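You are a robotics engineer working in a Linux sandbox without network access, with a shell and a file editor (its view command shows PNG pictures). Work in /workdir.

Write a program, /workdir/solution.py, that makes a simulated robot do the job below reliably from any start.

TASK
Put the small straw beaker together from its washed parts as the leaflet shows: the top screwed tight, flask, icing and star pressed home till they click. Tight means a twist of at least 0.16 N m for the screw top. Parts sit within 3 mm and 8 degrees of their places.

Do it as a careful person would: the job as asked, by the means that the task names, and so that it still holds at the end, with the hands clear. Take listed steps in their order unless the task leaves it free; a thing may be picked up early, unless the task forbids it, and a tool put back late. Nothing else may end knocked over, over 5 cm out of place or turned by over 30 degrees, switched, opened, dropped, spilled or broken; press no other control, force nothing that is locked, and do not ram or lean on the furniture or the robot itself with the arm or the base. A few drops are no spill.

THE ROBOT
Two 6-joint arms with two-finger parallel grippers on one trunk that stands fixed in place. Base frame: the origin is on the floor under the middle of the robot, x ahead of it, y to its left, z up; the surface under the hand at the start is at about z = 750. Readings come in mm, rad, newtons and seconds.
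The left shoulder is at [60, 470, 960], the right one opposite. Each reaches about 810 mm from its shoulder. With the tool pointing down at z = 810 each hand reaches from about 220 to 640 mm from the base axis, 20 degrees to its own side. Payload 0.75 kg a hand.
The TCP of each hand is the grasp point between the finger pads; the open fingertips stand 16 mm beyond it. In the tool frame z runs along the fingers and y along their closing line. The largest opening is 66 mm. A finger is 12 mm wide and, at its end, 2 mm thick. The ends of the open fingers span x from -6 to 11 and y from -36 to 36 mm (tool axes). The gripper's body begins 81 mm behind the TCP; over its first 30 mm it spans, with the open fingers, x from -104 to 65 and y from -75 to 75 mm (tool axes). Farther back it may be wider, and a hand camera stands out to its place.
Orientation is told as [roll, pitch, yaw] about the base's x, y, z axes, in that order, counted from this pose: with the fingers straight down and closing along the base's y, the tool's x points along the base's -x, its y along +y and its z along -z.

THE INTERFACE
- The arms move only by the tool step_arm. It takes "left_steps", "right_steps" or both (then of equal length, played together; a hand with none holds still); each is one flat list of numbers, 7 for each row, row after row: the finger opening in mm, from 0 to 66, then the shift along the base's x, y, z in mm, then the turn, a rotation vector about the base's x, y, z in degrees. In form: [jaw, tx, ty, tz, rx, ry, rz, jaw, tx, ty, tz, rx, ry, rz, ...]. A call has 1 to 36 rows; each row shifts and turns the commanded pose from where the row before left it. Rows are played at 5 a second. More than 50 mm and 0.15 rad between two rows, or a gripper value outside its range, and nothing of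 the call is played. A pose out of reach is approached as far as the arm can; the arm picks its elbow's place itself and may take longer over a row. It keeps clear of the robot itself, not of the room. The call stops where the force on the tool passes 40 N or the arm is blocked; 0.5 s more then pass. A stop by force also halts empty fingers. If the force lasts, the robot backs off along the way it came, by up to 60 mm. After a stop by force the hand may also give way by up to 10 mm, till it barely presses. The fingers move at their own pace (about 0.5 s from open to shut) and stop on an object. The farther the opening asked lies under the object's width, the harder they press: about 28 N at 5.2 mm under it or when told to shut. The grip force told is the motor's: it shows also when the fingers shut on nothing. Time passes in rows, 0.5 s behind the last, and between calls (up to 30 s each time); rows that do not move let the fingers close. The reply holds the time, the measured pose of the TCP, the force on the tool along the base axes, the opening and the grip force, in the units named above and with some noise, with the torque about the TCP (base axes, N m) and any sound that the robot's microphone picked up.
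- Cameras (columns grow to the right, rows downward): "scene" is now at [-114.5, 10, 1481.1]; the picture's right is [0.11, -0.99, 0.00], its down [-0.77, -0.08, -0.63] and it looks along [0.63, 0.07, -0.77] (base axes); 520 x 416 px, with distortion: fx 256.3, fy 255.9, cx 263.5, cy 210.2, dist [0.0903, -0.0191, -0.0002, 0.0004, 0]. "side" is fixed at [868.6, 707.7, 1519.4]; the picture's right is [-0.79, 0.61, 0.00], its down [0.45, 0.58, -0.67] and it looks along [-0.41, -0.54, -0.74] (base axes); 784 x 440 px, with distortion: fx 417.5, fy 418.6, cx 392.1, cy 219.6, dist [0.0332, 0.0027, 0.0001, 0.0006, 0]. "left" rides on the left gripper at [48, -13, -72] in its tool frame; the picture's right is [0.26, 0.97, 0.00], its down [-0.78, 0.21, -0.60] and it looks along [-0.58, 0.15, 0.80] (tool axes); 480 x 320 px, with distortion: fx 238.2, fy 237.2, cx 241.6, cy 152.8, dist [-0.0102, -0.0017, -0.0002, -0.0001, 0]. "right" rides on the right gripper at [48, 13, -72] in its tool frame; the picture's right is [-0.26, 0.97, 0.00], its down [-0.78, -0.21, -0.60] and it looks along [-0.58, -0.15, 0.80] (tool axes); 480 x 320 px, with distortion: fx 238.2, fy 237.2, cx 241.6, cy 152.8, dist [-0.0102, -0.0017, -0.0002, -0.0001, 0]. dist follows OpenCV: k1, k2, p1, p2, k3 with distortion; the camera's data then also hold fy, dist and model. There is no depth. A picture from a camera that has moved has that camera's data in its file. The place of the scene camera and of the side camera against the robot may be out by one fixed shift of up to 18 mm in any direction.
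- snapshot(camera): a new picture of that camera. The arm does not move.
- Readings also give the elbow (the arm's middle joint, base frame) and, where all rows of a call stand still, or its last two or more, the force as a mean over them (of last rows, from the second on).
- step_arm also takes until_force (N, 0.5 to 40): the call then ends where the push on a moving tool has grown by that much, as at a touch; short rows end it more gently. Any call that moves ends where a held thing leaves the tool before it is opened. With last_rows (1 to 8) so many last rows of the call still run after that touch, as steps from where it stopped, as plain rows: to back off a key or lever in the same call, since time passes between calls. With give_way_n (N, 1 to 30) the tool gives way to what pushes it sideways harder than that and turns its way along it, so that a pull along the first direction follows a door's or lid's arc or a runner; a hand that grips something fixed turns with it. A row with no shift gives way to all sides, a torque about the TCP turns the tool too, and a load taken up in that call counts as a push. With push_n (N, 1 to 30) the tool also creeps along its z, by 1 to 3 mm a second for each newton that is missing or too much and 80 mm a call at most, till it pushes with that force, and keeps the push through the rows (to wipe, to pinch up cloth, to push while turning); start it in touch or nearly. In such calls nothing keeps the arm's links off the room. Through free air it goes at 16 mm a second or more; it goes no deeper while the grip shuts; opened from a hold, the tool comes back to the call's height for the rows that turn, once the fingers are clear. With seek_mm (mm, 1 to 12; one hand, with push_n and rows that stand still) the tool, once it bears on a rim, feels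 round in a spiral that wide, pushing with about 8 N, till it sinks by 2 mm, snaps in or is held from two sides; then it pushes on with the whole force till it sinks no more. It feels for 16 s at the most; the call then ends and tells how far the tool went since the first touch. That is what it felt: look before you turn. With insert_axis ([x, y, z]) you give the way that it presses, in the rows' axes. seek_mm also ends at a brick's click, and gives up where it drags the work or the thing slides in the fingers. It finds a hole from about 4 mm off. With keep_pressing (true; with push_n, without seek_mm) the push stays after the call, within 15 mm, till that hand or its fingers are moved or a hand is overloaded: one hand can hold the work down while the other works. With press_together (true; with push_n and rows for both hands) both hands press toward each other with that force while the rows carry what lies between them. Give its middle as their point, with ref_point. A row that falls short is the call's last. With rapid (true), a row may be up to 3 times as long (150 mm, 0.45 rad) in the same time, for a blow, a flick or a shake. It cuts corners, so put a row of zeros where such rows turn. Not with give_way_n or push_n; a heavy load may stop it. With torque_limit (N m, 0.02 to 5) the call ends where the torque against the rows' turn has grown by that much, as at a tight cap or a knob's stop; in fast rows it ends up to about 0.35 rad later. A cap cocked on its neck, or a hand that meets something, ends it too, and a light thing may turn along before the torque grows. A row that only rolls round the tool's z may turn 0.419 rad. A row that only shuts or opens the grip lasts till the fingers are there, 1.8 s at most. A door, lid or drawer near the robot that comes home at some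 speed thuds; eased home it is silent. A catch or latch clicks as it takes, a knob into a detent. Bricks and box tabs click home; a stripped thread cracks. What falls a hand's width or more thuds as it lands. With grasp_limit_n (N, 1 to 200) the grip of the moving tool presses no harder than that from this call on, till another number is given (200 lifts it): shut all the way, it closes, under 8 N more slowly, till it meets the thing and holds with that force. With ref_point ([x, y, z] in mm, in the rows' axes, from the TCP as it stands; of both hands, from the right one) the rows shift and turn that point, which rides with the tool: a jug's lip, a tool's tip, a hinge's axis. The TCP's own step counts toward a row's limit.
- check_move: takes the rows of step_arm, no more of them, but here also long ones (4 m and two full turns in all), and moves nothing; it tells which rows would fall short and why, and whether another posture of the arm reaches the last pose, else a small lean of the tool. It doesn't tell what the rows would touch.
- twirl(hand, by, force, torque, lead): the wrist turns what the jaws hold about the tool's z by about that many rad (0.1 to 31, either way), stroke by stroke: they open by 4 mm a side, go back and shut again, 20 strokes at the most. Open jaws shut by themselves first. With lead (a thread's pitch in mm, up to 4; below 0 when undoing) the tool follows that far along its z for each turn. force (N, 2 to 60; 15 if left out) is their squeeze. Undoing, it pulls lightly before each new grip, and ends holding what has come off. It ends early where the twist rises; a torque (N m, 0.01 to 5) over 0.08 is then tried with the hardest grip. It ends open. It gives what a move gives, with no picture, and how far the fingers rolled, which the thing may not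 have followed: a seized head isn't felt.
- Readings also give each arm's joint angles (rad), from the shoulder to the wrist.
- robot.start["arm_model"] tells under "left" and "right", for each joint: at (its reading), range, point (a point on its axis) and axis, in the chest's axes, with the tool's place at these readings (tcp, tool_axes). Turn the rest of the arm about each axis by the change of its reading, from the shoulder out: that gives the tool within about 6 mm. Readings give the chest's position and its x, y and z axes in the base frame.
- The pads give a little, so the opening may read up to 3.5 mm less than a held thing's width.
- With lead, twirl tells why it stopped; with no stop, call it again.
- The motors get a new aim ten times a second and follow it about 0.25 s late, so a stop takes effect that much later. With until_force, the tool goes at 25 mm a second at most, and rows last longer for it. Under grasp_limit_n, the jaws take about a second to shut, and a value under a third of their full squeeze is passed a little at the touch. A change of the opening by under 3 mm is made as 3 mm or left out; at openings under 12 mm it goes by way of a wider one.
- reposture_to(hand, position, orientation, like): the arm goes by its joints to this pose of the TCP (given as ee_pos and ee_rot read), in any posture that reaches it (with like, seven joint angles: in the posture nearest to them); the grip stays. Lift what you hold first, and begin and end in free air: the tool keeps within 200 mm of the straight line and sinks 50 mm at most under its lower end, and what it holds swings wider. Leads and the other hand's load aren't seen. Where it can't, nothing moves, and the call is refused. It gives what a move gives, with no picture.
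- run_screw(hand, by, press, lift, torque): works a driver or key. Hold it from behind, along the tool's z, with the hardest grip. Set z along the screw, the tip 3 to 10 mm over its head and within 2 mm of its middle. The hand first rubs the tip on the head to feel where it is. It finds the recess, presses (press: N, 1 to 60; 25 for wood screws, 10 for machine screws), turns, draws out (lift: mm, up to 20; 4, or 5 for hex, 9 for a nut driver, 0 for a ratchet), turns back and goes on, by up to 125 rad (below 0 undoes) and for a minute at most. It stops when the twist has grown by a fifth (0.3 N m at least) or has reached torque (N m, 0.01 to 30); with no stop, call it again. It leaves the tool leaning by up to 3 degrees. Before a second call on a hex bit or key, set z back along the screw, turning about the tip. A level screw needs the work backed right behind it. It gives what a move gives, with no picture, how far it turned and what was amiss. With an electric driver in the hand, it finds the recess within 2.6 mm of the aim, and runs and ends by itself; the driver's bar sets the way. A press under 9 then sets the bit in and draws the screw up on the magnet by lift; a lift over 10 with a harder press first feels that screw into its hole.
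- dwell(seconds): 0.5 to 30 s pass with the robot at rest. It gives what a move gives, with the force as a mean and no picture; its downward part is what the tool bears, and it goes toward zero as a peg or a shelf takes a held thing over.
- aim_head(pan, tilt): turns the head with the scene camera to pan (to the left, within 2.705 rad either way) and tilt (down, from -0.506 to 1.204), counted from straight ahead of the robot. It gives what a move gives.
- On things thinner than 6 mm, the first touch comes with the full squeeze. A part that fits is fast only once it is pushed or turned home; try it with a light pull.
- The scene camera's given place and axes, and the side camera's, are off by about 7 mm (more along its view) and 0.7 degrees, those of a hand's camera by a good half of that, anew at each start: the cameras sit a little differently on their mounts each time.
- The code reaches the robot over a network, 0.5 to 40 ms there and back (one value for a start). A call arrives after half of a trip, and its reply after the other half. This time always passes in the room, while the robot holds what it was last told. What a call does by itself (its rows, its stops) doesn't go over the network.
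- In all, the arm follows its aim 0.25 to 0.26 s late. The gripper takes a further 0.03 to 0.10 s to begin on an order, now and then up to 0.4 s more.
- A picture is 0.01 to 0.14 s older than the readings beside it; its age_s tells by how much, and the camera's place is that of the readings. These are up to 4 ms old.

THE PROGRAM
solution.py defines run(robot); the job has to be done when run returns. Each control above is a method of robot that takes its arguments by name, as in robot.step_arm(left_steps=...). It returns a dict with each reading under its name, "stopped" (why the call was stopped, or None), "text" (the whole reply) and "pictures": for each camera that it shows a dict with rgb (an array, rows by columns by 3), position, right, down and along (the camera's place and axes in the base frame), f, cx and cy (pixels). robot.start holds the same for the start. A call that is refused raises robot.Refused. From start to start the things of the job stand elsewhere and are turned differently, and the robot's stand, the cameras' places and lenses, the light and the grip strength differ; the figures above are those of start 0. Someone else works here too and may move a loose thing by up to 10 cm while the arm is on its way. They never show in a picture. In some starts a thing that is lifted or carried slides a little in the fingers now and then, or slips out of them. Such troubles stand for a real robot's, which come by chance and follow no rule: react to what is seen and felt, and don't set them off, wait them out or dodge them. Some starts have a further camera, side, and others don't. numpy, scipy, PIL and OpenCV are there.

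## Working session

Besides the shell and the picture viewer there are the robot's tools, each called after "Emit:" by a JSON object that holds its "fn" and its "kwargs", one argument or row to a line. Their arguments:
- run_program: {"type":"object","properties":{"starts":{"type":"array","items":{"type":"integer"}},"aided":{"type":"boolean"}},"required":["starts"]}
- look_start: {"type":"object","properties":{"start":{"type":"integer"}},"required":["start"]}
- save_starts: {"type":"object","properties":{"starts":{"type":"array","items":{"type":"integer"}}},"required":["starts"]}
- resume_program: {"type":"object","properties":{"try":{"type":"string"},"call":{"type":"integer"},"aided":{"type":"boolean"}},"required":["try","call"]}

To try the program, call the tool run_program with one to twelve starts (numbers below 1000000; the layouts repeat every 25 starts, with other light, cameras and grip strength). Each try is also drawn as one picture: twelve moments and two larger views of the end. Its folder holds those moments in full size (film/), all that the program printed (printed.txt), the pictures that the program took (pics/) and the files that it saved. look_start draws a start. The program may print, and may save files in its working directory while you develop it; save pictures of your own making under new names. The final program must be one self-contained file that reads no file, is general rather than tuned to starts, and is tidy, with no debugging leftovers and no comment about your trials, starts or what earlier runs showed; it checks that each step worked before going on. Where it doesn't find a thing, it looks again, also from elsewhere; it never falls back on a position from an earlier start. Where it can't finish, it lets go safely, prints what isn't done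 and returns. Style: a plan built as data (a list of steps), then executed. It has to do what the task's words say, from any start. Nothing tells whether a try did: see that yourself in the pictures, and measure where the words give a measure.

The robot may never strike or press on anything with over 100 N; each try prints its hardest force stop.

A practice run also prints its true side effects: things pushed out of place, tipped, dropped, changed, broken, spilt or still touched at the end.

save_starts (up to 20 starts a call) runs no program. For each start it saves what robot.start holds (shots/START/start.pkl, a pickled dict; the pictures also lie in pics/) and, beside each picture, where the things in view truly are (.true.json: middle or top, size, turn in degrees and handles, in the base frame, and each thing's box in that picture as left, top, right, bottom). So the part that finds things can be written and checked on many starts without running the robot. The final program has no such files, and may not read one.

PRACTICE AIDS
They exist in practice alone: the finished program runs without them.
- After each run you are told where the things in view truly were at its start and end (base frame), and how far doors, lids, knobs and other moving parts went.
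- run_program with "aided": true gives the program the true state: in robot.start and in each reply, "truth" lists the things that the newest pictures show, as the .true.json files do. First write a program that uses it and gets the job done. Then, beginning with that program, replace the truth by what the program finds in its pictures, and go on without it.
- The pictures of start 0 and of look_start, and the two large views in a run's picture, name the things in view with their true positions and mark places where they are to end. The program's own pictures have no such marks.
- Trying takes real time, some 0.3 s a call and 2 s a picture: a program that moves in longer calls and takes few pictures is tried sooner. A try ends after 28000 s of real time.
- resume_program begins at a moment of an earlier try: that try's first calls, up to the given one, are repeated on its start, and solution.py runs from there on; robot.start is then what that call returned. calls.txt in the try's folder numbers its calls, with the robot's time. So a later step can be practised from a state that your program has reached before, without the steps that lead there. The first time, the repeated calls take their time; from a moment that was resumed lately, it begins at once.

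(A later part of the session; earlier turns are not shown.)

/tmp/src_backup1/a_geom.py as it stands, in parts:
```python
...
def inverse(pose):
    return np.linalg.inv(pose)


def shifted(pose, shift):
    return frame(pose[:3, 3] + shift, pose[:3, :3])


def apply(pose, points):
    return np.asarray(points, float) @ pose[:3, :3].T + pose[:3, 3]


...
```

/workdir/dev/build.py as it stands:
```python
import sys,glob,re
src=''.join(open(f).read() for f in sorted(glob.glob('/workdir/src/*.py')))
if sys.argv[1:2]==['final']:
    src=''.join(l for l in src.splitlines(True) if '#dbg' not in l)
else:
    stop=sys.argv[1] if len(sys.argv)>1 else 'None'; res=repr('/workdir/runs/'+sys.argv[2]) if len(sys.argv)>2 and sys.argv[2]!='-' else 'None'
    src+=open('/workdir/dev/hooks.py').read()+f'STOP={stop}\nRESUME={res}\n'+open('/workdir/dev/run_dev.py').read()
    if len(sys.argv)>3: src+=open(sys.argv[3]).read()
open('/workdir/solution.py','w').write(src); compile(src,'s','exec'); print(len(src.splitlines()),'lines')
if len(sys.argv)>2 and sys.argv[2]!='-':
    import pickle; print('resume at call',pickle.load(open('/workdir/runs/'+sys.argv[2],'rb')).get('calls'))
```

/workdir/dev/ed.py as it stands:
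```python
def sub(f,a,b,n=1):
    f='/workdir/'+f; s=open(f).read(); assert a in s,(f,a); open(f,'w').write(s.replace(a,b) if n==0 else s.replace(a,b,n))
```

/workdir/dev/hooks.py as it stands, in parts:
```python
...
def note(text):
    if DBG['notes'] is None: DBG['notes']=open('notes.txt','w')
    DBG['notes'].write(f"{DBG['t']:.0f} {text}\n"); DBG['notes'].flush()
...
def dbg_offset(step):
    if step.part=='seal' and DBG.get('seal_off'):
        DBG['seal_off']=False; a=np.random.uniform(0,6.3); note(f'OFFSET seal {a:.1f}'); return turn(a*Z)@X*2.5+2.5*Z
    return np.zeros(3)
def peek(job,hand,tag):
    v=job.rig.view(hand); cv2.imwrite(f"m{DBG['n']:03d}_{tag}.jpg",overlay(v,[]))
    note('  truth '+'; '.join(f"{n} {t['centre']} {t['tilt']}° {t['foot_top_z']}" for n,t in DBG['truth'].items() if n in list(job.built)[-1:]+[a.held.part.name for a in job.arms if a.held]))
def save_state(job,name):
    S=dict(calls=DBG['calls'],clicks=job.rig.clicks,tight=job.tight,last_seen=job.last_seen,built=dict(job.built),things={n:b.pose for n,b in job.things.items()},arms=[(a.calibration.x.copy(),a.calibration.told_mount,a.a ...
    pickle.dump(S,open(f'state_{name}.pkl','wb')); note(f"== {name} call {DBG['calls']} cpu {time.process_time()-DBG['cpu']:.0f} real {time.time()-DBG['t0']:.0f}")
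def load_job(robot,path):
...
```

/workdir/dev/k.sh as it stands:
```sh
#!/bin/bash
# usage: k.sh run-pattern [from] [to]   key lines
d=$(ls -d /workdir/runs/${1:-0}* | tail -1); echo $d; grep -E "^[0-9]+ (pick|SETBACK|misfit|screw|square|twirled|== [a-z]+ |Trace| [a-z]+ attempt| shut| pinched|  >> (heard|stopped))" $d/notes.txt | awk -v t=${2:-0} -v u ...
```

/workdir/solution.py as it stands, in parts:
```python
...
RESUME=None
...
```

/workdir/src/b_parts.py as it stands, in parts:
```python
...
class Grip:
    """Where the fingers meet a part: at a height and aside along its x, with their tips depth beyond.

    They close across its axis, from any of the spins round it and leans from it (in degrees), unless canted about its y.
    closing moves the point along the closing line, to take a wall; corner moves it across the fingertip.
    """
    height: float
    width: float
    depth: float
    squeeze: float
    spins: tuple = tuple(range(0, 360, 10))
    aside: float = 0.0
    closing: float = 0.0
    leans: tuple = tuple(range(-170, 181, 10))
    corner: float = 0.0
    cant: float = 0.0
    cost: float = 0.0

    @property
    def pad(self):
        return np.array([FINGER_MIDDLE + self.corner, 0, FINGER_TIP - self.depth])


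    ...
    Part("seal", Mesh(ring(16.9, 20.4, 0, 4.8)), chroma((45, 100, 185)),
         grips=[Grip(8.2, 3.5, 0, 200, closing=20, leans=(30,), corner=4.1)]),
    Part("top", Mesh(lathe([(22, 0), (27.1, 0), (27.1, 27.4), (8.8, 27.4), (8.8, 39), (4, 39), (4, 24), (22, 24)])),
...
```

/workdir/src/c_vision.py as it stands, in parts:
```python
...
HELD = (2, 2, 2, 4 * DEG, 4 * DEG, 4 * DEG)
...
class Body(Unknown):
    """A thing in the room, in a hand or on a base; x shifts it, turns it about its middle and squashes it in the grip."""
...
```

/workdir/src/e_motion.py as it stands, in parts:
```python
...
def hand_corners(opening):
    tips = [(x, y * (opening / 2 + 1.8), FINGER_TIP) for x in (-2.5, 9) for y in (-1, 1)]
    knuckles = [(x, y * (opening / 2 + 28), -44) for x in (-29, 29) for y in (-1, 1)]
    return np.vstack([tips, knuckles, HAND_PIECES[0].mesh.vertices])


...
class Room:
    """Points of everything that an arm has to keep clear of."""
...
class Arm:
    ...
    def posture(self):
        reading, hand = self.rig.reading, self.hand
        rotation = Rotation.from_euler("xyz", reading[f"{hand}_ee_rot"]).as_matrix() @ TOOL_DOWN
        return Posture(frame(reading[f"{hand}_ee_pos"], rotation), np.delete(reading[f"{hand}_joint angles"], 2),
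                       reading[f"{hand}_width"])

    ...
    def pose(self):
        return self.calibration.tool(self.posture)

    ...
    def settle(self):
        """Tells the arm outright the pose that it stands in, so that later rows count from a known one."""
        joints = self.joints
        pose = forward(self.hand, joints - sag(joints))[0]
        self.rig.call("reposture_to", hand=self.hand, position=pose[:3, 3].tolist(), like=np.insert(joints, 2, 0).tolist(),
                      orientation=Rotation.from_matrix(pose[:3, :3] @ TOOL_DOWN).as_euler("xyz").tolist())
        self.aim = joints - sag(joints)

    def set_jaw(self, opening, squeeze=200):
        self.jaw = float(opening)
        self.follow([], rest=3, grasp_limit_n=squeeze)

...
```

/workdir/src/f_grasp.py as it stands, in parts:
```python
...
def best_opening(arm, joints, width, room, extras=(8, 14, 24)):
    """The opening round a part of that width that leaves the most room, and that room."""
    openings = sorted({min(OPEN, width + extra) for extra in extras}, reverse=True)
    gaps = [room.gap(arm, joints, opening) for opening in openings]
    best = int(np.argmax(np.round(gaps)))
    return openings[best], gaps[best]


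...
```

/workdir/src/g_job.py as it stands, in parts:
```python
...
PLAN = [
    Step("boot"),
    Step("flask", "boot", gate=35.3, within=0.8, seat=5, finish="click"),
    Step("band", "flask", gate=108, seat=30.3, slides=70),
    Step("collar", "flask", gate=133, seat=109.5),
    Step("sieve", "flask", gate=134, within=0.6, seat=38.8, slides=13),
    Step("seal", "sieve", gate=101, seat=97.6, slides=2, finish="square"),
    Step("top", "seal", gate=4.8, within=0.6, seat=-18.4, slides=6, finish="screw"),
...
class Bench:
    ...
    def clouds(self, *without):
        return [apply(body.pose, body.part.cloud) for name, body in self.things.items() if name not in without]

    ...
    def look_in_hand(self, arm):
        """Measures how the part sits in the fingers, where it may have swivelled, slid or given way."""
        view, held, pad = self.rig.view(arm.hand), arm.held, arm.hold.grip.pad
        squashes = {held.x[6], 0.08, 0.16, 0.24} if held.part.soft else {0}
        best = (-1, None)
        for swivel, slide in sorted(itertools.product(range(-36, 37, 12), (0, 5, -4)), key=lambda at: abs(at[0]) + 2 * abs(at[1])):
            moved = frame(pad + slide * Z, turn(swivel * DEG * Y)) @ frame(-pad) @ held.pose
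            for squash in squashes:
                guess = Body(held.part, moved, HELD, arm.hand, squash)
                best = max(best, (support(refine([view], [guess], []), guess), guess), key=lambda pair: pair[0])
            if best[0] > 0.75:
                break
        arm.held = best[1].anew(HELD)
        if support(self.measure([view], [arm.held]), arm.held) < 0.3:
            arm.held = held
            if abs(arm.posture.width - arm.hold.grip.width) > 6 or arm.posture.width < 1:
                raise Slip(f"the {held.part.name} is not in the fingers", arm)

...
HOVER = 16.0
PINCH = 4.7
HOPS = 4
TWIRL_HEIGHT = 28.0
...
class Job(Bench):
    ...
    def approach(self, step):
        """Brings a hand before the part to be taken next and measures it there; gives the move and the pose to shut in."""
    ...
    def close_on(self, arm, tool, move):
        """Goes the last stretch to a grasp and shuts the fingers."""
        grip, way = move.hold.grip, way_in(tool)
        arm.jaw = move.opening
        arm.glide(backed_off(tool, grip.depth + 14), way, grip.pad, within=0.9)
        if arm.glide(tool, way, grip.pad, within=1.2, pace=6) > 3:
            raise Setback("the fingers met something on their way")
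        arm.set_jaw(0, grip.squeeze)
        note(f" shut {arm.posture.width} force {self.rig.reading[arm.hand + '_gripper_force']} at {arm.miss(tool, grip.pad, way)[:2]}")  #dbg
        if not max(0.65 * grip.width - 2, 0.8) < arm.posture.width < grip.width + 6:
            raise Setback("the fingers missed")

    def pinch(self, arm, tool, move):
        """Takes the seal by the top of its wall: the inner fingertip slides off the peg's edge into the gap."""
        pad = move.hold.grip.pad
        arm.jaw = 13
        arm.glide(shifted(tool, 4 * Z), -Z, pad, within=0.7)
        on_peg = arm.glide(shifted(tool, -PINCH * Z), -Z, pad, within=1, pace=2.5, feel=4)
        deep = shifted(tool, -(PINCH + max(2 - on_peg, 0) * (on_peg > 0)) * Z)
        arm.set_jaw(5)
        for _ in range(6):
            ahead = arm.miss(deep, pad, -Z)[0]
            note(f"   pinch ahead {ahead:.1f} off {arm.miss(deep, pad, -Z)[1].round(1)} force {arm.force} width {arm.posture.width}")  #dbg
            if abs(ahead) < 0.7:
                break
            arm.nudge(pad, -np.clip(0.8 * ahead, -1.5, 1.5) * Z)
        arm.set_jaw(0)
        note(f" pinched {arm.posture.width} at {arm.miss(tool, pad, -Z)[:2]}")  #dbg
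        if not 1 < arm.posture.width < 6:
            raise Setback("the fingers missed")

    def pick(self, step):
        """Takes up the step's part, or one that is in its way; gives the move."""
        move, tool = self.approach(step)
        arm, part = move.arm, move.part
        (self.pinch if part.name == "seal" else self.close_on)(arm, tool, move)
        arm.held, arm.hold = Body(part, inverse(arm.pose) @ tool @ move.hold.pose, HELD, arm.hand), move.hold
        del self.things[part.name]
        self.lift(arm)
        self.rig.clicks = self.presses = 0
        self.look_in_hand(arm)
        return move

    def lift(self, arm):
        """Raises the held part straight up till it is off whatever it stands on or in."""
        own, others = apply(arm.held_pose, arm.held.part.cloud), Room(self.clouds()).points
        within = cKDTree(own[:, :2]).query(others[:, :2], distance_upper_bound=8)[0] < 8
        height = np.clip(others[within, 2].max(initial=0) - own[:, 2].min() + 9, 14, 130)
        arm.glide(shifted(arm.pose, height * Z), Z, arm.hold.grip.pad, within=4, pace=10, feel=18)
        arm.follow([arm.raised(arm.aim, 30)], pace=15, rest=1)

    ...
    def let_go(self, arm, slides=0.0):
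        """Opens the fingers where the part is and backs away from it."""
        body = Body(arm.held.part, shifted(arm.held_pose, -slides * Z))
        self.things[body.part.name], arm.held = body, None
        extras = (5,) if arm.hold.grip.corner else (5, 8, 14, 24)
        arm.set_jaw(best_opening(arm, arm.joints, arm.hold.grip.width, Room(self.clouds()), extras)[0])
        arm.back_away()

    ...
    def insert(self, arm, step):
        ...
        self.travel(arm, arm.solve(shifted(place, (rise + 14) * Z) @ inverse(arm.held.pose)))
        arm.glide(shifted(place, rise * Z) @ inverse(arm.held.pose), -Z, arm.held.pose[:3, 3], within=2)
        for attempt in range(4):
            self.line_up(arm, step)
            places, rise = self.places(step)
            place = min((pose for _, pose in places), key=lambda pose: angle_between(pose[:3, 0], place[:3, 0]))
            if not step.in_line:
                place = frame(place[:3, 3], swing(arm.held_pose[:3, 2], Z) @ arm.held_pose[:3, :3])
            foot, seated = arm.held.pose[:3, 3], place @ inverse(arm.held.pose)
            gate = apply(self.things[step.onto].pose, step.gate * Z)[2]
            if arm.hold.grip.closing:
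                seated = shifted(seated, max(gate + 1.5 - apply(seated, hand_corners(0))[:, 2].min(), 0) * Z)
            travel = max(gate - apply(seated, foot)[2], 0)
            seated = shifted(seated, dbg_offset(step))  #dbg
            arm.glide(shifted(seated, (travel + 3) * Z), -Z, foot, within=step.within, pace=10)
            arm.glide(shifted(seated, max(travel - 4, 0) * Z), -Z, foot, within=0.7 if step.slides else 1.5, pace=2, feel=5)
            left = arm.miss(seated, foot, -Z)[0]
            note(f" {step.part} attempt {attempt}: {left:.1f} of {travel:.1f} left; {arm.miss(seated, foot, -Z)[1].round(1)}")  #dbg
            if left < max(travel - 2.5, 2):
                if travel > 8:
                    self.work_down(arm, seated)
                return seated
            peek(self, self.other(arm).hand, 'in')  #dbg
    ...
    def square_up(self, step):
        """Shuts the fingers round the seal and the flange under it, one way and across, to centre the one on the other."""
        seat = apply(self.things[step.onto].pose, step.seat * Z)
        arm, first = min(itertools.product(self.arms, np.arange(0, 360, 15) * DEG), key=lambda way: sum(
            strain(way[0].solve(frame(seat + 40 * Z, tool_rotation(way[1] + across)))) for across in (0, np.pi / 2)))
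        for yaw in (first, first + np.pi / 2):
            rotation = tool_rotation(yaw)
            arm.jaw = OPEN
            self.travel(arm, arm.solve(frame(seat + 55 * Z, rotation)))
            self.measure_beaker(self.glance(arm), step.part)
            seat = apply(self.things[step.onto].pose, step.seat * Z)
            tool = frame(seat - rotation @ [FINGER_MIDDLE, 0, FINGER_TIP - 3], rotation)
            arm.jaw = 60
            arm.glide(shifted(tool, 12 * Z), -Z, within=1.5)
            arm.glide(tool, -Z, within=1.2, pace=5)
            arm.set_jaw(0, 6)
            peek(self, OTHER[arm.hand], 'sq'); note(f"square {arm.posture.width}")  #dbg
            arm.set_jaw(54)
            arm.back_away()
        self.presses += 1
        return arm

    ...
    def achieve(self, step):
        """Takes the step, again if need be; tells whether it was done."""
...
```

Emit:
{"fn": "run_program", "kwargs": {
  "starts": [106,107,108,148],
  "aided": true
}}

```text
start 106: the program ran to its end; ended at 1883 s after 1316 calls; force stops 0; side effects: none; picture: runs/042_start106/film.png
truly, at the start (base frame, mm): striped boot middle [339.0, 48.0, 767.0], turned -44.0 degrees; grip band middle [530.0, 342.0, 766.0], turned 63.0 degrees; handle collar middle [433.0, -223.0, 782.0], turned -92.0 degrees; fruit sieve middle [682.0, 515.0, 801.0], turned 5.0 degrees; seal ring middle [510.0, -45.0, 774.0], turned -90.0 degrees; straw middle [595.0, -235.0, 828.0], turned -90.0 degrees; carrying loop middle [510.0, -139.0, 774.0], turned -90.0 degrees; small flask middle [554.0, 69.0, 776.0], turned 163.0 degrees; screw top middle [459.0, 239.0, 770.0], turned -102.0 degrees; icing dome middle [438.0, 446.0, 759.0], turned -104.0 degrees; small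 star cap middle [686.0, -168.0, 757.0], turned 22.0 degrees; drying board middle [550.0, -140.0, 791.0], turned -90.0 degrees
truly, at the end (base frame, mm): striped boot middle [290.0, -11.0, 767.0], turned -48.0 degrees; grip band middle [291.0, -11.0, 801.0], turned -9.0 degrees; handle collar middle [290.0, -11.0, 837.0], turned -177.0 degrees; fruit sieve middle [291.0, -11.0, 845.0], turned -83.0 degrees; seal ring middle [291.0, -11.0, 894.0], turned -132.0 degrees; straw middle [290.0, -11.0, 875.0], turned -47.0 degrees; carrying loop middle [265.0, -12.0, 903.0], turned -176.0 degrees; small flask middle [290.0, -11.0, 822.0], turned 36.0 degrees; screw top middle [290.0, -11.0, 893.0], turned -164.0 degrees; icing dome middle [290.0, -11.0, 915.0], turned -124.0 degrees; small star cap middle [686.0, -168.0, 757.0], turned 22.0 degrees
band: the fingers missed
seal: the fingers missed
seal: the fingers missed
seal: the seal is not found where it was seen
seal: no hand can take the seal to its place
seal: no hand can take the seal to its place
seal: the seal is nowhere to be seen
top: the top is not home
star: no hand can take the star to its place
star: no hand can take the star to its place
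star: no hand can take the star to its place
star: no hand can take the star to its place
star: no hand can take the star to its place
star: no hand can take the star to its place
star: no hand can take the star to its place
built 10 t 1882.9

start 107: the program ran to its end; ended at 1378 s after 1110 calls; force stops 0; side effects: none; picture: runs/042_start107/film.png
truly, at the start (base frame, mm): striped boot middle [628.0, 430.0, 767.0], turned 60.0 degrees; grip band middle [509.0, 353.0, 766.0], turned 103.0 degrees; handle collar middle [613.0, -332.0, 782.0], turned -164.0 degrees; fruit sieve middle [563.0, 592.0, 801.0], turned 83.0 degrees; seal ring middle [477.0, -12.0, 774.0], turned -96.0 degrees; straw middle [542.0, -210.0, 828.0], turned -96.0 degrees; carrying loop middle [467.0, -106.0, 774.0], turned -96.0 degrees; small flask middle [576.0, 200.0, 776.0], turned -98.0 degrees; screw top middle [479.0, 167.0, 770.0], turned -29.0 degrees; icing dome middle [282.0, 216.0, 759.0], turned -171.0 degrees; small star cap middle [513.0, -109.0, 765.0], turned 79.0 degrees; drying board middle [507.0, -111.0, 791.0], turned -96.0 degrees; leaflet middle [770.0, 98.0, 883.0], turned -81.0 degrees
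truly, at the end (base frame, mm): striped boot middle [297.0, -7.0, 767.0], turned -39.0 degrees; grip band middle [296.0, -7.0, 801.0], turned 59.0 degrees; handle collar middle [297.0, -7.0, 837.0], turned 165.0 degrees; fruit sieve middle [297.0, -7.0, 845.0], turned -2.0 degrees; seal ring middle [297.0, -7.0, 894.0], turned 163.0 degrees; straw middle [297.0, -7.0, 876.0], turned -70.0 degrees; carrying loop middle [272.0, -6.0, 903.0], turned 179.0 degrees; small flask middle [297.0, -7.0, 822.0], turned 39.0 degrees; screw top middle [297.0, -7.0, 893.0], turned -57.0 degrees; icing dome middle [297.0, -7.0, 915.0], turned -120.0 degrees; small star cap middle [297.0, -7.0, 953.0], turned 165.0 degrees
seal: the fingers missed
seal: no hand can take the seal to its place
top: the top is not home
built 11 t 1378.1

start 108: the program ran to its end; ended at 1109 s after 904 calls; force stops 0; side effects: none; picture: runs/042_start108/film.png
truly, at the start (base frame, mm): striped boot middle [512.0, 182.0, 767.0], turned 13.0 degrees; grip band middle [400.0, 305.0, 766.0], turned -180.0 degrees; handle collar middle [456.0, -213.0, 782.0], turned 0.0 degrees; fruit sieve middle [504.0, 298.0, 801.0], turned 12.0 degrees; seal ring middle [461.0, 61.0, 774.0], turned -89.0 degrees; straw middle [549.0, -127.0, 828.0], turned -89.0 degrees; carrying loop middle [463.0, -33.0, 774.0], turned -89.0 degrees; small flask middle [346.0, 584.0, 776.0], turned -43.0 degrees; screw top middle [508.0, 464.0, 770.0], turned -27.0 degrees; icing dome middle [555.0, 630.0, 759.0], turned 73.0 degrees; small star cap middle [348.0, 9.0, 757.0], turned 13.0 degrees; drying board middle [503.0, -33.0, 791.0], turned -89.0 degrees; leaflet middle [728.0, 261.0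, 883.0], turned -88.0 degrees
truly, at the end (base frame, mm): striped boot middle [298.0, -77.0, 767.0], turned -20.0 degrees; grip band middle [298.0, -77.0, 801.0], turned -149.0 degrees; handle collar middle [298.0, -77.0, 837.0], turned -9.0 degrees; fruit sieve middle [299.0, -77.0, 845.0], turned -100.0 degrees; seal ring middle [298.0, -78.0, 894.0], turned -134.0 degrees; straw middle [298.0, -77.0, 876.0], turned -69.0 degrees; carrying loop middle [275.0, -73.0, 903.0], turned 169.0 degrees; small flask middle [298.0, -77.0, 822.0], turned 143.0 degrees; screw top middle [298.0, -77.0, 893.0], turned -167.0 degrees; icing dome middle [298.0, -77.0, 915.0], turned -34.0 degrees; small star cap middle [298.0, -77.0, 953.0], turned -9.0 degrees
icing: no hand can take the icing to its place
star: the fingers missed
built 11 t 1108.5

start 148: the program ran to its end; ended at 1163 s after 934 calls; force stops 0; side effects: none; picture: runs/042_start148/film.png
truly, at the start (base frame, mm): striped boot middle [371.0, 220.0, 767.0], turned -90.0 degrees; grip band middle [399.0, 383.0, 766.0], turned -94.0 degrees; handle collar middle [521.0, 54.0, 782.0], turned -162.0 degrees; fruit sieve middle [540.0, 454.0, 801.0], turned -48.0 degrees; seal ring middle [500.0, -52.0, 774.0], turned -97.0 degrees; straw middle [561.0, -251.0, 828.0], turned -97.0 degrees; carrying loop middle [488.0, -146.0, 774.0], turned -97.0 degrees; small flask middle [572.0, 339.0, 776.0], turned -43.0 degrees; screw top middle [541.0, 179.0, 770.0], turned -164.0 degrees; icing dome middle [336.0, 499.0, 759.0], turned -24.0 degrees; small star cap middle [671.0, -137.0, 757.0], turned -119.0 degrees; drying board middle [528.0, -152.0, 791.0], turned -97.0 degrees
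truly, at the end (base frame, mm): striped boot middle [303.0, -2.0, 767.0], turned -54.0 degrees; grip band middle [303.0, -1.0, 801.0], turned -77.0 degrees; handle collar middle [303.0, -1.0, 837.0], turned 179.0 degrees; fruit sieve middle [303.0, -1.0, 845.0], turned -119.0 degrees; seal ring middle [303.0, -2.0, 894.0], turned -48.0 degrees; straw middle [304.0, -2.0, 876.0], turned -61.0 degrees; carrying loop middle [279.0, -1.0, 903.0], turned -180.0 degrees; small flask middle [303.0, -2.0, 822.0], turned 58.0 degrees; screw top middle [303.0, -2.0, 893.0], turned 158.0 degrees; icing dome middle [303.0, -2.0, 915.0], turned 163.0 degrees; small star cap middle [303.0, -2.0, 953.0], turned 179.0 degrees
built 11 t 1163.4
```

```bash
cd /workdir; dev/k.sh 042_start106; dev/k.sh 042_start107
```

```text
/workdir/runs/042_start106

0 == boot call 0 real 4
41 == surveyed call 26 real 102 | 41 pick boot left cost 0.9 lean 0 open 32 | shut 6.1 | misfit boot [-0.2 0. 0.4 0. ] support 0.78
111 == flask call 64 real 172 | 111 pick flask left cost 4.3 lean -60 open 66.0 | shut 50.2 | flask attempt 0: 26.1 of 30.3 left; [-1.3 -0.4 0. ] | hop attempt 0: 3.6 | >> heard: snap | misfit flask [2.1 0.7 0.2 0. ] support 0.72 | misfit flask [0.4 1.6 1. 0. ] closer look 0.76 0.93
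195 == band call 142 real 275 | 195 pick band left cost 0.8 lean 10 open 27 | shut 0.0
210 SETBACK band: the fingers missed | 218 pick band left cost 0.8 lean 10 open 27 | 220 pick band left cost 0.9 lean 10 open 27 | shut 2.0 | band attempt 0: 3.0 of 7.7 left; [ 0.3 -0.5 0. ] | misfit band [-0.7 0.5 1.1 0. ] support 0.82
283 == collar call 224 real 374 | 283 pick collar right cost 1.3 lean 0 open 66.0 | shut 54.7 | collar attempt 0: 19.2 of 23.5 left; [0.1 1.4 0. ] | hop attempt 0: 0.7 | misfit collar [-1.1 1.2 1. 0. ] support 0.56
370 == sieve call 307 real 488 | 370 pick sieve left cost 1.1 lean 20 open 65 | shut 40.1 | sieve attempt 0: 78.0 of 82.2 left; [ 0.3 -0.6 0. ] | hop attempt 0: 0.0 | misfit sieve [-1.3 0.8 0.3 0. ] support 0.75
461 == seal call 394 real 593 | 461 pick seal right cost 2.1 lean 30 open 27.5 | pinched 0.0
495 SETBACK seal: the fingers missed | 505 pick seal right cost 2.1 lean 30 open 17.5 | pinched 0.0
530 SETBACK seal: the fingers missed | 537 pick seal right cost 2.2 lean 30 open 11.5
643 SETBACK seal: the seal is not found where it was seen | 699 pick seal right cost 1.9 lean 30 open 27.5
703 SETBACK seal: no hand can take the seal to its place
808 SETBACK seal: no hand can take the seal to its place | misfit seal [-1.6 1.4 0.8 0. ] closer look 0.00 0.86
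932 SETBACK seal: the seal is nowhere to be seen | 1035 pick seal left cost 14.7 direct False lean 30 open 27.5 | pinched 1.9 | 1095 pick seal left cost 1.6 lean 30 open 27.5 | pinched 1.9 | seal attempt 0: -0.5 of 1.4 left; [ 0.3 -0. 0. ] | misfit seal [1.4 1.6 5.7 0. ] support 0.93 | misfit seal [2. 1.3 5.6 0. ] closer look 0.78 0.84 | square 40.6 | square 40.6 | misfit seal [-0.9 0.2 1.2 0. ] support 0.91
1207 == top call 894 real 1320 | 1207 pick top left cost 1.1 lean 10 open 66.0 | shut 53.7 | top attempt 0: 13.0 of 17.2 left; [-0.6 -0.1 0. ] | hop attempt 0: 1.0 | misfit top [6.1 2. 0.8 0. ] support 0.86 | 1269 screw left holder cost 5.6 z [-0.2 0.92 -0.33] open 60 | shut 50.0 | twirled None | twirled None | >> stopped: the twist at the wrist rose to the torque asked for | twirled the twist at the wrist rose to the torque asked for | misfit top [2.4 1. 0.5 0. ] support 0.57
1412 SETBACK top: the top is not home | 1414 screw right holder cost 6.0 z [-0.12 -0.93 -0.34] open 60 | shut 50.0 | >> stopped: the twist at the wrist rose to the torque asked for | twirled the twist at the wrist rose to the torque asked for | misfit top [-0.4 0.8 0.4 0. ] support 0.81
1493 == straw call 1053 real 2257 | 1493 pick straw right cost 1.0 lean 20 open 31 | 1504 pick straw right cost 1.0 lean 20 open 31 | shut 5.8 | straw attempt 0: 103.0 of 106.5 left; [-0.3 -0.3 0. ] | hop attempt 0: 0.0 | misfit straw [-0.1 2.1 0.2 0. ] support 0.84
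1584 == loop call 1144 real 2388 | 1584 pick loop right cost 1.2 lean 10 open 54 | shut 29.6 | loop attempt 0: 8.0 of 11.6 left; [ 0.2 -0.2 0. ] | hop attempt 0: 0.0 | misfit loop [0.6 0.6 0.8 0.1] support 0.94
1647 == icing call 1205 real 2478 | 1647 pick icing left cost 3.1 lean 0 open 66.0 | shut 50.7 | icing attempt 0: 21.5 of 25.0 left; [0.4 0.5 0. ] | hop attempt 0: 2.4 | >> heard: snap | misfit icing [-0.1 1.5 0.3 0. ] support 0.90
1725 == star call 1278 real 2609
1725 SETBACK star: no hand can take the star to its place
1754 SETBACK star: no hand can take the star to its place
1775 SETBACK star: no hand can take the star to its place
1796 SETBACK star: no hand can take the star to its place
1818 SETBACK star: no hand can take the star to its place
1838 SETBACK star: no hand can take the star to its place
1859 SETBACK star: no hand can take the star to its place
1859 == end call 1314 real 2808
/workdir/runs/042_start107

0 == boot call 0 real 4
42 == surveyed call 26 real 101 | 42 pick boot left cost 1.0 lean 10 open 32 | shut 6.8 | misfit boot [-0.2 0. 0.8 0. ] support 0.64
121 == flask call 67 real 189 | 121 pick flask left cost 7.1 lean 80 open 66.0 | shut 50.2 | flask attempt 0: 25.9 of 30.3 left; [0.1 0. 0. ] | hop attempt 0: 26.2 | hop attempt 1: 26.6 | hop attempt 2: 3.7 | misfit flask [1. 2.6 2.4 0. ] support 0.60 | >> heard: snap | misfit flask [2. 1.6 1.7 0. ] support 0.74 | misfit flask [0.8 0.4 0.4 0. ] closer look 0.67 0.89
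260 == band call 214 real 356 | 260 pick band left cost 0.8 lean 10 open 27 | shut 2.7 | band attempt 0: 3.1 of 7.7 left; [ 0.1 -0. 0. ] | misfit band [1.4 2.2 1.2 0. ] support 0.80
329 == collar call 280 real 444 | 329 pick collar right cost 1.3 lean 10 open 66.0 | shut 54.5 | collar attempt 0: 19.5 of 23.5 left; [-1. 0.2 0. ] | hop attempt 0: 1.8 | misfit collar [-0.1 1. 1. 0. ] support 0.79
402 == sieve call 346 real 542 | 402 pick sieve left cost 0.8 lean 10 open 65 | shut 39.7 | sieve attempt 0: 78.2 of 82.2 left; [-0.5 -0.1 0. ] | hop attempt 0: 0.0 | misfit sieve [-1.1 0.7 0.1 0. ] support 0.77
489 == seal call 419 real 660 | 489 pick seal left cost 2.1 lean 30 open 27.5 | pinched 0.0
507 SETBACK seal: the fingers missed | 514 pick seal left cost 2.1 lean 30 open 27.5
516 SETBACK seal: no hand can take the seal to its place | 587 pick seal left cost 5.3 lean 30 open 11.5 | pinched 2.4 | seal attempt 0: -0.3 of 1.4 left; [-0.1 0.2 0. ] | misfit seal [1.8 2.8 8.8 0. ] support 0.91 | misfit seal [1.8 3.5 7.2 0. ] closer look 0.76 0.79 | square 40.8 | square 40.8 | misfit seal [0. 0.5 2. 0. ] support 0.95
708 == top call 583 real 909 | 708 pick top left cost 1.1 lean 10 open 66.0 | shut 53.5 | top attempt 0: 13.3 of 17.2 left; [-0.6 -0.2 0. ] | hop attempt 0: 1.5 | misfit top [4.7 1.4 0.3 0. ] support 0.82 | 780 screw left holder cost 5.9 z [-0.18 0.93 -0.33] open 66.0 | shut 50.2 | twirled None | >> stopped: the grip shut on nothing | twirled the grip shut on nothing | misfit top [1.2 1.3 1.6 0. ] support 0.83
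907 SETBACK top: the top is not home | 910 screw right holder cost 6.4 z [-0.17 -0.93 -0.34] open 66.0 | shut 50.2 | >> stopped: the twist at the wrist rose to the torque asked for | twirled the twist at the wrist rose to the torque asked for | misfit top [0.1 1.4 0.5 0. ] support 0.79
993 == straw call 755 real 1706 | 993 pick straw right cost 0.9 lean 20 open 31 | shut 5.7 | straw attempt 0: 103.2 of 106.5 left; [ 0.1 -1.1 0. ] | hop attempt 0: 1.7 | misfit straw [0.2 3. 1.6 0. ] support 0.87 | misfit straw [-1.8 0.2 0.3 0. ] closer look 0.89 0.77
1090 == loop call 851 real 1840 | 1090 pick loop right cost 1.0 lean 10 open 54 | shut 29.4 | loop attempt 0: 7.4 of 11.6 left; [-0.5 -0. 0. ] | hop attempt 0: 0.0 | misfit loop [0.6 0.5 1.4 0.4] support 0.86
1150 == icing call 912 real 1913 | 1150 pick icing left cost 2.9 lean 0 open 66.0 | shut 51.0 | icing attempt 0: 20.7 of 25.0 left; [ 1. -1. 0.] | hop attempt 0: 6.9 | hop attempt 1: 7.8 | hop attempt 2: 2.1 | >> heard: snap | misfit icing [-0.1 0.3 1.2 0. ] support 0.89
1233 == star call 996 real 2084 | 1233 pick star right cost 8.4 direct False lean -105 open 39 | shut 14.0 | 1297 pick star right cost 7.8 lean 70 open 64 | shut 38.6 | star attempt 0: 15.4 of 20.0 left; [-0.1 0.4 0. ] | hop attempt 0: 1.0 | >> heard: snap | misfit star [-1.9 0.2 0.3 0.2] support 0.86
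1368 == end call 1108 real 2301
```

```bash
cd /workdir; dev/k.sh 042_start108; dev/k.sh 042_start148
```

```text
/workdir/runs/042_start108

0 == boot call 0 real 1
39 == surveyed call 26 real 92 | 39 pick boot left cost 9.1 lean 10 open 32 | shut 6.2 | misfit boot [0.8 0. 0.9 0. ] support 0.66
111 == flask call 63 real 168 | 111 pick flask left cost 2.9 lean 50 open 66.0 | shut 51.0 | flask attempt 0: 27.0 of 30.3 left; [-0.2 0.1 0. ] | hop attempt 0: 3.1 | >> heard: snap | misfit flask [1.5 2. 0.2 0. ] support 0.52 | misfit flask [1. 0.2 0.2 0. ] closer look 0.71 0.90
201 == band call 138 real 270 | 201 pick band left cost 1.2 lean 20 open 27 | shut 2.7 | band attempt 0: 2.9 of 7.7 left; [ 0.5 -0.4 0. ] | misfit band [1.9 1.1 2.2 0. ] support 0.76
272 == collar call 205 real 352 | 272 pick collar right cost 1.1 lean 0 open 66.0 | shut 54.7 | collar attempt 0: 19.5 of 23.5 left; [-0.2 -0.4 0. ] | hop attempt 0: 0.0 | misfit collar [0.1 0.5 0.5 0. ] support 0.91
340 == sieve call 268 real 435 | 340 pick sieve left cost 1.4 lean 30 open 65 | shut 39.1 | sieve attempt 0: 78.4 of 82.2 left; [ 0.4 -0.4 0. ] | hop attempt 0: 0.0 | misfit sieve [-0.6 1.3 0.5 0. ] support 0.86
420 == seal call 343 real 547 | 420 pick seal left cost 1.9 lean 30 open 27.5 | pinched 2.8 | seal attempt 0: 0.6 of 0.0 left; [0.7 0. 0. ] | misfit seal [2.1 2.3 7.5 0. ] support 0.91 | misfit seal [1.6 2.7 7.1 0. ] closer look 0.85 0.87 | square 39.8 | square 40.0 | misfit seal [-0.2 0.2 2.6 0. ] support 0.95
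529 == top call 453 real 683 | 529 pick top left cost 1.5 lean 20 open 66.0 | shut 53.3 | top attempt 0: 12.4 of 17.2 left; [-0.2 -0.6 0. ] | hop attempt 0: 0.0 | misfit top [5.6 0.8 0.5 0. ] support 0.85 | 599 screw right holder cost 6.4 z [ 0.03 -0.94 -0.35] open 66.0 | shut 50.4 | twirled None | twirled None | >> stopped: the twist at the wrist rose to the torque asked for | twirled the twist at the wrist rose to the torque asked for | misfit top [1.7 1. 0.3 0. ] support 0.60
716 == straw call 566 real 1215 | 716 pick straw right cost 0.9 lean 20 open 31 | shut 5.5 | straw attempt 0: 102.1 of 106.5 left; [0.1 0.6 0. ] | hop attempt 0: 1.4 | misfit straw [-0.5 1.2 0.7 0. ] support 0.92
811 == loop call 667 real 1340 | 811 pick loop right cost 1.2 lean 10 open 54 | shut 29.4 | loop attempt 0: 7.7 of 11.6 left; [ 0.9 -0.1 0. ] | hop attempt 0: 0.0 | misfit loop [0.3 0.6 0.7 0.2] support 0.93
870 == icing call 720 real 1418
870 SETBACK icing: no hand can take the icing to its place | 910 pick icing left cost 5.9 lean 20 open 66.0 | shut 50.5 | icing attempt 0: 21.3 of 25.0 left; [-0.4 -0.6 0. ] | hop attempt 0: 2.5 | >> heard: snap | misfit icing [0.3 0.2 0.3 0. ] support 0.77
993 == star call 812 real 1692 | 993 pick star left cost 9.9 lean -100 open 64 | shut 13.9
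1017 SETBACK star: the fingers missed | 1025 pick star left cost 9.6 lean -100 open 64 | 1029 pick star left cost 13.9 lean 120 open 64 | shut 38.4 | star attempt 0: 15.8 of 20.0 left; [0.7 0.6 0. ] | hop attempt 0: 2.2 | >> heard: snap | misfit star [-1.4 0.2 0.4 0.9] support 0.79
1097 == end call 902 real 1823
/workdir/runs/042_start148

0 == boot call 0 real 3
41 == surveyed call 26 real 97 | 41 pick boot left cost 0.8 lean 0 open 32 | shut 6.5 | misfit boot [0.4 0. 0.9 0. ] support 0.66
111 == flask call 67 real 166 | 111 pick flask left cost 6.4 lean 80 open 66.0 | shut 49.7 | flask attempt 0: 26.2 of 30.3 left; [ 1.1 -0.8 0. ] | hop attempt 0: 3.4 | >> heard: snap | misfit flask [2.5 1.7 1.3 0. ] support 0.53 | misfit flask [-1.1 0.3 1. 0. ] closer look 0.71 0.87
194 == band call 140 real 269 | 194 pick band left cost 0.9 lean 0 open 27 | shut 2.5 | band attempt 0: 4.3 of 7.7 left; [-0.2 -0.2 0. ] | misfit band [1.7 0.7 0.9 0. ] support 0.71
262 == collar call 201 real 347 | 262 pick collar left cost 1.8 lean 20 open 66.0 | shut 54.7 | collar attempt 0: 19.6 of 23.5 left; [-0.8 -0.4 0. ] | hop attempt 0: 1.2 | misfit collar [3.6 1.9 0.8 0. ] support 0.85 | misfit collar [0.3 0.6 0.1 0. ] closer look 0.89 0.83
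338 == sieve call 271 real 439 | 338 pick sieve left cost 0.9 lean 10 open 65 | shut 39.2 | sieve attempt 0: 78.6 of 82.2 left; [-0. -0.7 0. ] | hop attempt 0: 0.0 | misfit sieve [-1. 1.3 0.7 0. ] support 0.90
419 == seal call 346 real 544 | 419 pick seal right cost 1.9 lean 30 open 17.5 | pinched 1.8 | seal attempt 0: 0.6 of 0.8 left; [0.6 0.3 0. ] | misfit seal [2.3 1.5 6.5 0. ] support 0.96 | misfit seal [1.6 2.2 6.5 0. ] closer look 0.80 0.85 | square 40.7 | square 40.7 | misfit seal [-0.2 0.3 0.5 0. ] support 0.94
533 == top call 449 real 681 | 533 pick top left cost 1.3 lean 10 open 66.0 | shut 54.0 | top attempt 0: 11.0 of 17.2 left; [-0.6 -0.3 0. ] | hop attempt 0: 0.6 | misfit top [5.9 0.6 0.9 0. ] support 0.87 | 599 screw right holder cost 5.9 z [-0.22 -0.91 -0.35] open 66.0 | shut 50.0 | twirled None | twirled None | >> stopped: the twist at the wrist rose to the torque asked for | twirled the twist at the wrist rose to the torque asked for | misfit top [-0.6 0.9 0.7 0. ] support 0.82
744 == straw call 560 real 1260 | 744 pick straw right cost 0.9 lean 20 open 31 | shut 5.4 | straw attempt 0: 101.1 of 106.5 left; [0.7 0.4 0. ] | hop attempt 0: 1.9 | misfit straw [0.5 0.1 0.1 0. ] support 0.89
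836 == loop call 654 real 1382 | 836 pick loop right cost 1.0 lean 0 open 54 | shut 29.5 | loop attempt 0: 5.8 of 11.6 left; [-0.9 0.7 0. ] | hop attempt 0: 0.0 | misfit loop [0.7 0.3 0.9 0.1] support 0.91
899 == icing call 707 real 1465 | 899 pick icing left cost 3.8 lean 0 open 66.0 | shut 50.8 | icing attempt 0: 21.2 of 25.0 left; [-0.4 0. 0. ] | hop attempt 0: 7.0 | hop attempt 1: 8.1 | hop attempt 2: 2.4 | >> heard: snap | misfit icing [1.2 2.7 0.6 0. ] support 0.37 | misfit icing [0.4 0.1 0.4 0. ] closer look 0.75 0.83
1017 == star call 814 real 1700 | 1017 pick star right cost 18.6 direct False lean -40 open 66.0 | shut 58.0 | 1083 pick star right cost 5.1 lean 60 open 64 | shut 38.5 | star attempt 0: 15.4 of 20.0 left; [0.7 1. 0. ] | hop attempt 0: 1.3 | >> heard: snap | misfit star [-0.8 0.1 0.7 0.5] support 0.76
1154 == end call 932 real 1885
```

```bash
cd /workdir/runs; for d in 042*; do echo "#### $d"; grep -B13 " pinched" $d/notes.txt | sed 's/np.float64//g; s/array//g; s/twist [0-9.]* //; s/  */ /g' | cut -c1-130; done
```

```text
#### 042_start106
483 glide ahead 1.9 off [-1.1 -0.1 0. ] push 4.0
484 glide ahead 1.9 off [-1. -0.1 0. ] push 3.9
485 glide ahead 1.9 off [-1.1 -0.1 0. ] push 4.6
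486 glide ahead 2.0 off [-1.4 -0.3 0. ] push 3.5
486 glide ahead 1.9 off [-1.4 -0.3 0. ] push 5.6
487 glide ahead 1.9 off [-1.4 -0.3 0. ] push 6.1
488 met at 1.9 push 6.4 free 2.1
490 pinch ahead 2.3 off [-1.9 0.2 0. ] force [1.5 1.2 1.8] width 4.6
490 pinch ahead 2.3 off [-2.2 0.1 0. ] force [-1.8 -3.5 7.6] width 4.6
491 pinch ahead 2.2 off [-2.3 0.2 0. ] force [-2.7 -2.7 8.2] width 4.4
492 pinch ahead 2.2 off [-2.4 0.1 0. ] force [-4. -2.6 9.2] width 4.4
493 pinch ahead 2.2 off [-2.9 -0.5 0. ] force [-4.8 -4.3 12.3] width 4.4
493 pinch ahead 2.1 off [-3.4 -1. 0. ] force [-4.7 -4.7 12.9] width 4.4
495 pinched 0.0 at ((-9.263132775180566), ([ 0.84561206, -4.43540667, 0. ]))
--
518 glide ahead 2.5 off [ 0.5 -0.8 0. ] push 1.8
519 glide ahead 2.5 off [ 0.1 -1.3 0. ] push 4.2
519 glide ahead 2.5 off [-0.2 -1.4 0. ] push 3.6
520 glide ahead 2.6 off [-0.6 -2.2 0. ] push 3.3
521 glide ahead 2.6 off [-0.9 -2.3 0. ] push 4.3
522 glide ahead 2.6 off [-1.5 -2.8 0. ] push 4.9
523 met at 2.6 push 6.9 free 1.5
524 pinch ahead 2.4 off [-2.5 -2.4 0. ] force [ 0.7 -0.3 4.3] width 5.3
525 pinch ahead 2.6 off [-3.8 -3.3 0. ] force [-1.4 -1.7 7.5] width 4.9
526 pinch ahead 2.5 off [-3.7 -3.4 0. ] force [-1.2 -1. 7.1] width 4.9
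526 pinch ahead 2.5 off [-3.8 -3.3 0. ] force [-2.1 -2. 9.2] width 4.9
527 pinch ahead 2.4 off [-3.9 -3.3 0. ] force [-5. -3.8 10.3] width 4.9
528 pinch ahead 2.4 off [-4. -3.5 0. ] force [-5.5 -4.5 12.1] width 5.1
530 pinched 0.0 at ((-10.858044466731599), ([-1.95571602, -4.12440447, 0. ]))
--
1063 glide ahead 9.4 off [-0.2 0.1 0. ] push 2.1
1064 glide ahead 7.9 off [ 0.4 -0.3 0. ] push 2.0
1064 glide ahead 3.8 off [0.2 0.1 0. ] push 0.5
1065 glide ahead 2.9 off [-0.1 -0.1 0. ] push 1.9
1066 glide ahead 2.9 off [-0.9 0.5 0. ] push 1.7
1067 glide ahead 0.8 off [-0.4 0.2 0. ] push 1.7
1067 glide ahead -1.1 off [ 0.2 -0. 0. ] push 2.6
1069 pinch ahead -1.4 off [0.2 0.1 0. ] force [-0.8 2.2 2.1] width 4.9
1070 pinch ahead -1.8 off [ 1.9 -0. 0. ] force [ 1.4 -1.4 -1.5] width 5.1
1070 pinch ahead -1.7 off [ 1. -0.1 0. ] force [ 2.7 -2. -2.4] width 4.9
1071 pinch ahead -1.7 off [ 1.1 -0.1 0. ] force [ 1.3 -0.4 -0.9] width 4.9
1072 pinch ahead -1.8 off [ 1.2 -0.3 0. ] force [ 2.6 -1.8 -2.3] width 4.9
1072 pinch ahead -1.5 off [ 1.3 -0.2 0. ] force [ 3.6 -2.7 -3.2] width 4.8
1074 pinched 1.9 at ((-1.7970486410683861), ([0.23307894, 0.25380275, 0. ]))
--
1104 glide ahead 7.4 off [0.6 0.3 0. ] push 1.3
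1105 glide ahead 5.3 off [0.8 0.3 0. ] push 1.3
1106 glide ahead 2.6 off [-0.4 -0.6 0. ] push 0.7
1106 glide ahead 1.8 off [-1.6 -0.4 0. ] push 0.6
1107 glide ahead 1.4 off [-1.2 -0.3 0. ] push -1.5
1108 glide ahead 0.8 off [-0.5 -0.7 0. ] push -1.0
1109 glide ahead 0.3 off [-0.5 -0.7 0. ] push 1.7
1110 pinch ahead -0.9 off [-0.2 -1.1 0. ] force [ 0. -0.6 0.7] width 5.3
1110 pinch ahead -1.1 off [ 0.3 -1.5 0. ] force [ 1.9 -0.8 -0.3] width 5.3
1111 pinch ahead -0.8 off [-0.3 -0.7 0. ] force [ 2.8 -2.3 -0.8] width 5.3
1112 pinch ahead -1.1 off [ 0.7 -0.8 0. ] force [ 1.2 -1.6 -2.3] width 5.3
1113 pinch ahead -1.0 off [ 0.8 -0.8 0. ] force [ 1.7 -0.9 -1.9] width 5.3
1113 pinch ahead -0.8 off [ 1. -0.9 0. ] force [ 2.9 -1.2 -1.3] width 5.3
1116 pinched 1.9 at ((-3.9919005781473516), ([ 0.93933643, -0.69949058, 0. ]))
#### 042_start107
496 glide ahead 5.6 off [ 0.5 -0.9 0. ] push 1.6
497 glide ahead 1.7 off [ 0.8 -0.9 0. ] push 0.9
498 glide ahead 0.7 off [ 0.4 -0.7 0. ] push 1.2
499 glide ahead 0.4 off [-1. 0.6 0. ] push 1.2
499 glide ahead -0.1 off [ 0.1 -0.5 0. ] push -1.4
499 glide ahead 8.6 off [ 0.1 -0.5 0. ] push -1.4
500 glide ahead 9.8 off [-1.6 1.9 0. ] push 0.1
501 glide ahead 5.3 off [-1.1 0.1 0. ] push 0.9
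502 glide ahead 2.7 off [-0.9 -0.1 0. ] push 0.6
502 glide ahead 2.3 off [-0.7 -0.2 0. ] push 2.2
504 met at 2.2 push 4.9 free 0.6
505 pinch ahead 1.8 off [-0.3 0. 0. ] force [ 1.3 -1.6 0.7] width 5.1
506 pinch ahead -0.5 off [-0.6 -0.4 0. ] force [ 0.7 -1.2 1.6] width 4.9
507 pinched 0.0 at ((-6.277669065239934), ([-0.61402046, -0.25636486, 0. ]))
--
607 glide ahead 5.8 off [ 0.2 -1.1 0. ] push 0.9
608 glide ahead 2.3 off [-0.9 0. 0. ] push 2.4
609 glide ahead 0.2 off [-0.8 -1.1 0. ] push 1.1
609 glide ahead 0.6 off [-1.1 -0. 0. ] push 0.4
610 glide ahead 0.3 off [ 0.1 -0.2 0. ] push -1.1
610 glide ahead 9.0 off [ 0.1 -0.2 0. ] push -1.1
611 glide ahead 8.4 off [-0.7 0.6 0. ] push 1.6
612 glide ahead 7.3 off [-0.8 1. 0. ] push 3.4
612 glide ahead 3.9 off [-0.2 0.5 0. ] push 0.8
613 glide ahead 0.4 off [ 1.2 -1.2 0. ] push 1.6
614 glide ahead -0.5 off [ 1.6 -1.2 0. ] push 0.9
614 glide ahead -0.2 off [ 0.5 -0.1 0. ] push 0.1
616 pinch ahead -0.2 off [0.2 0.5 0. ] force [-3. 1.8 1. ] width 5.9
617 pinched 2.4 at ((-4.3475459452154155), ([-0.50097397, 1.44166262, 0. ]))
#### 042_start108
431 glide ahead -1.2 off [ 0.4 -0.4 0. ] push 0.6
431 glide ahead 7.5 off [ 0.4 -0.4 0. ] push 0.6
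432 glide ahead 5.9 off [-0.4 0.3 0. ] push 0.9
433 glide ahead 3.1 off [0. 0. 0.] push 4.4
434 glide ahead 3.0 off [0.1 0.1 0. ] push 3.9
434 glide ahead 3.0 off [0.2 0.1 0. ] push 5.0
436 met at 3.0 push 6.2 free 1.4
437 pinch ahead 3.3 off [-0.2 2.1 0. ] force [ 1.4 -0.5 -0.1] width 4.2
438 pinch ahead -0.8 off [-0.1 -0.1 0. ] force [-1.5 2.3 4.8] width 4.1
438 pinch ahead -0.9 off [ 0. -0.5 0. ] force [0.6 0.4 1.5] width 4.1
439 pinch ahead -1.3 off [ 0.7 -1.3 0. ] force [1.4 0.3 1.5] width 4.1
440 pinch ahead -1.4 off [ 1.1 -1.5 0. ] force [ 0.2 0. -1. ] width 4.2
441 pinch ahead -2.0 off [ 1.8 -2. 0. ] force [-0.6 1.2 -1.6] width 4.2
442 pinched 2.8 at ((-5.845839493737685), ([ 2.10382336, -1.34656758, 0. ]))
#### 042_start148
432 glide ahead 17.7 off [ 0.2 -1.5 0. ] push 0.7
432 glide ahead 6.8 off [ 1.7 -1.3 0. ] push 1.2
433 glide ahead 2.9 off [ 0.7 -0.2 0. ] push 1.1
434 glide ahead 1.2 off [ 0.5 -0.4 0. ] push 1.8
434 glide ahead -1.4 off [0.4 0.5 0. ] push -0.4
434 glide ahead 7.3 off [0.4 0.5 0. ] push -0.4
435 glide ahead 4.8 off [-0. 0.1 0. ] push 1.0
436 glide ahead 5.8 off [-1.4 -1.4 0. ] push 0.2
437 glide ahead 2.2 off [-0.8 -0.4 0. ] push 2.7
438 glide ahead 2.2 off [-1.4 -0.8 0. ] push 5.4
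439 met at 2.4 push 10.3 free 1.6
440 pinch ahead 2.2 off [-2.5 -0. 0. ] force [0.5 1.2 5.1] width 5.4
441 pinch ahead 0.3 off [-0.6 -0.7 0. ] force [-0.3 0.7 2.1] width 5.4
442 pinched 1.8 at ((-5.007269469143921), ([-0.66267025, -0.00910489, 0. ]))
```

```bash
cd /workdir; mkdir -p dev/bak; cp -r src dev/bak/src_042; cd dev; cat > e1.py <<'EOF'
from ed import sub
g='src/g_job.py'; b='src/b_parts.py'
sub(b,'''    closing moves the point along the closing line, to take a wall; corner moves it across the fingertip.
''','''    closing moves the point along the closing line, to take a wall. The fingers shut no farther than jaw.
''')
sub(b,"    corner: float = 0.0\n","    jaw: float = 0.0\n")
sub(b,"FINGER_MIDDLE + self.corner","FINGER_MIDDLE")
sub(b,"grips=[Grip(8.2, 3.5, 0, 200, closing=20, leans=(30,), corner=4.1)]),","grips=[Grip(2.4, 41, 2, 10, jaw=36), Grip(2.4, 41, 0.8, 10, jaw=36, cost=1)], soft=True),")
sub(g,'seat=97.6, slides=2, finish','seat=97.6, slides=4, finish')
sub(g,'PINCH = 4.7\n','')
s=open('/workdir/'+g).read()
a=s.index('    def pinch(self'); c=s.index('    def pick(self')
open('/workdir/'+g,'w').write(s[:a]+s[c:])
sub(g,'(self.pinch if part.name == "seal" else self.close_on)(arm, tool, move)','self.close_on(arm, tool, move)')
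sub(g,'arm.set_jaw(0, grip.squeeze)','arm.set_jaw(grip.jaw, grip.squeeze)')
sub(g,'''        extras = (5,) if arm.hold.grip.corner else (5, 8, 14, 24)
        arm.set_jaw(best_opening(arm, arm.joints, arm.hold.grip.width, Room(self.clouds()), extras)[0])
''','''        arm.set_jaw(best_opening(arm, arm.joints, arm.hold.grip.width, Room(self.clouds()), (5, 8, 14, 24))[0])
''')
sub(g,'''            if abs(arm.posture.width - arm.hold.grip.width) > 6 or arm.posture.width < 1:''','''            if abs(arm.posture.width - arm.hold.grip.width) > 6 or arm.posture.width < arm.hold.grip.jaw + 1:''')
sub(g,'''            foot, seated = arm.held.pose[:3, 3], place @ inverse(arm.held.pose)
            gate = apply(self.things[step.onto].pose, step.gate * Z)[2]
            if arm.hold.grip.closing:
                seated = shifted(seated, max(gate + 1.5 - apply(seated, hand_corners(0))[:, 2].min(), 0) * Z)
            travel = max(gate - apply(seated, foot)[2], 0)
            seated = shifted(seated, dbg_offset(step))  #dbg
''','''            foot, travel = arm.held.pose[:3, 3], max(step.gate - step.seat - step.slides, 0)
            seated = place @ inverse(arm.held.pose)
''')
EOF
python e1.py; cat > x_seal.py <<'EOF'

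def run(robot):
  try:
    job=load_job(robot,RESUME); step=PLAN[len(job.built)]
    move,tool=job.approach(step); arm=move.arm
    job.close_on(arm,tool,move); peek(job,arm.hand,'shut')
    arm.held,arm.hold=Body(move.part,inverse(arm.pose)@tool@move.hold.pose,HELD,arm.hand),move.hold; del job.things['seal']
    for k in range(2):
        try: job.lift(arm); break
        except Slip as e: note(f'slip {e} w {arm.posture.width}'); arm.settle()
    note(f"lifted w {arm.posture.width} F {job.rig.reading[arm.hand+'_gripper_force']}"); job.look_in_hand(arm)
    job.achieve(step); save_state(job,'top')
  except Exception: note(traceback.format_exc()); print(traceback.format_exc()[-400:])
EOF
cd ..; python dev/build.py None 042_start148/state_seal.pkl dev/x_seal.py
```

```text
2249 lines
resume at call 346
```

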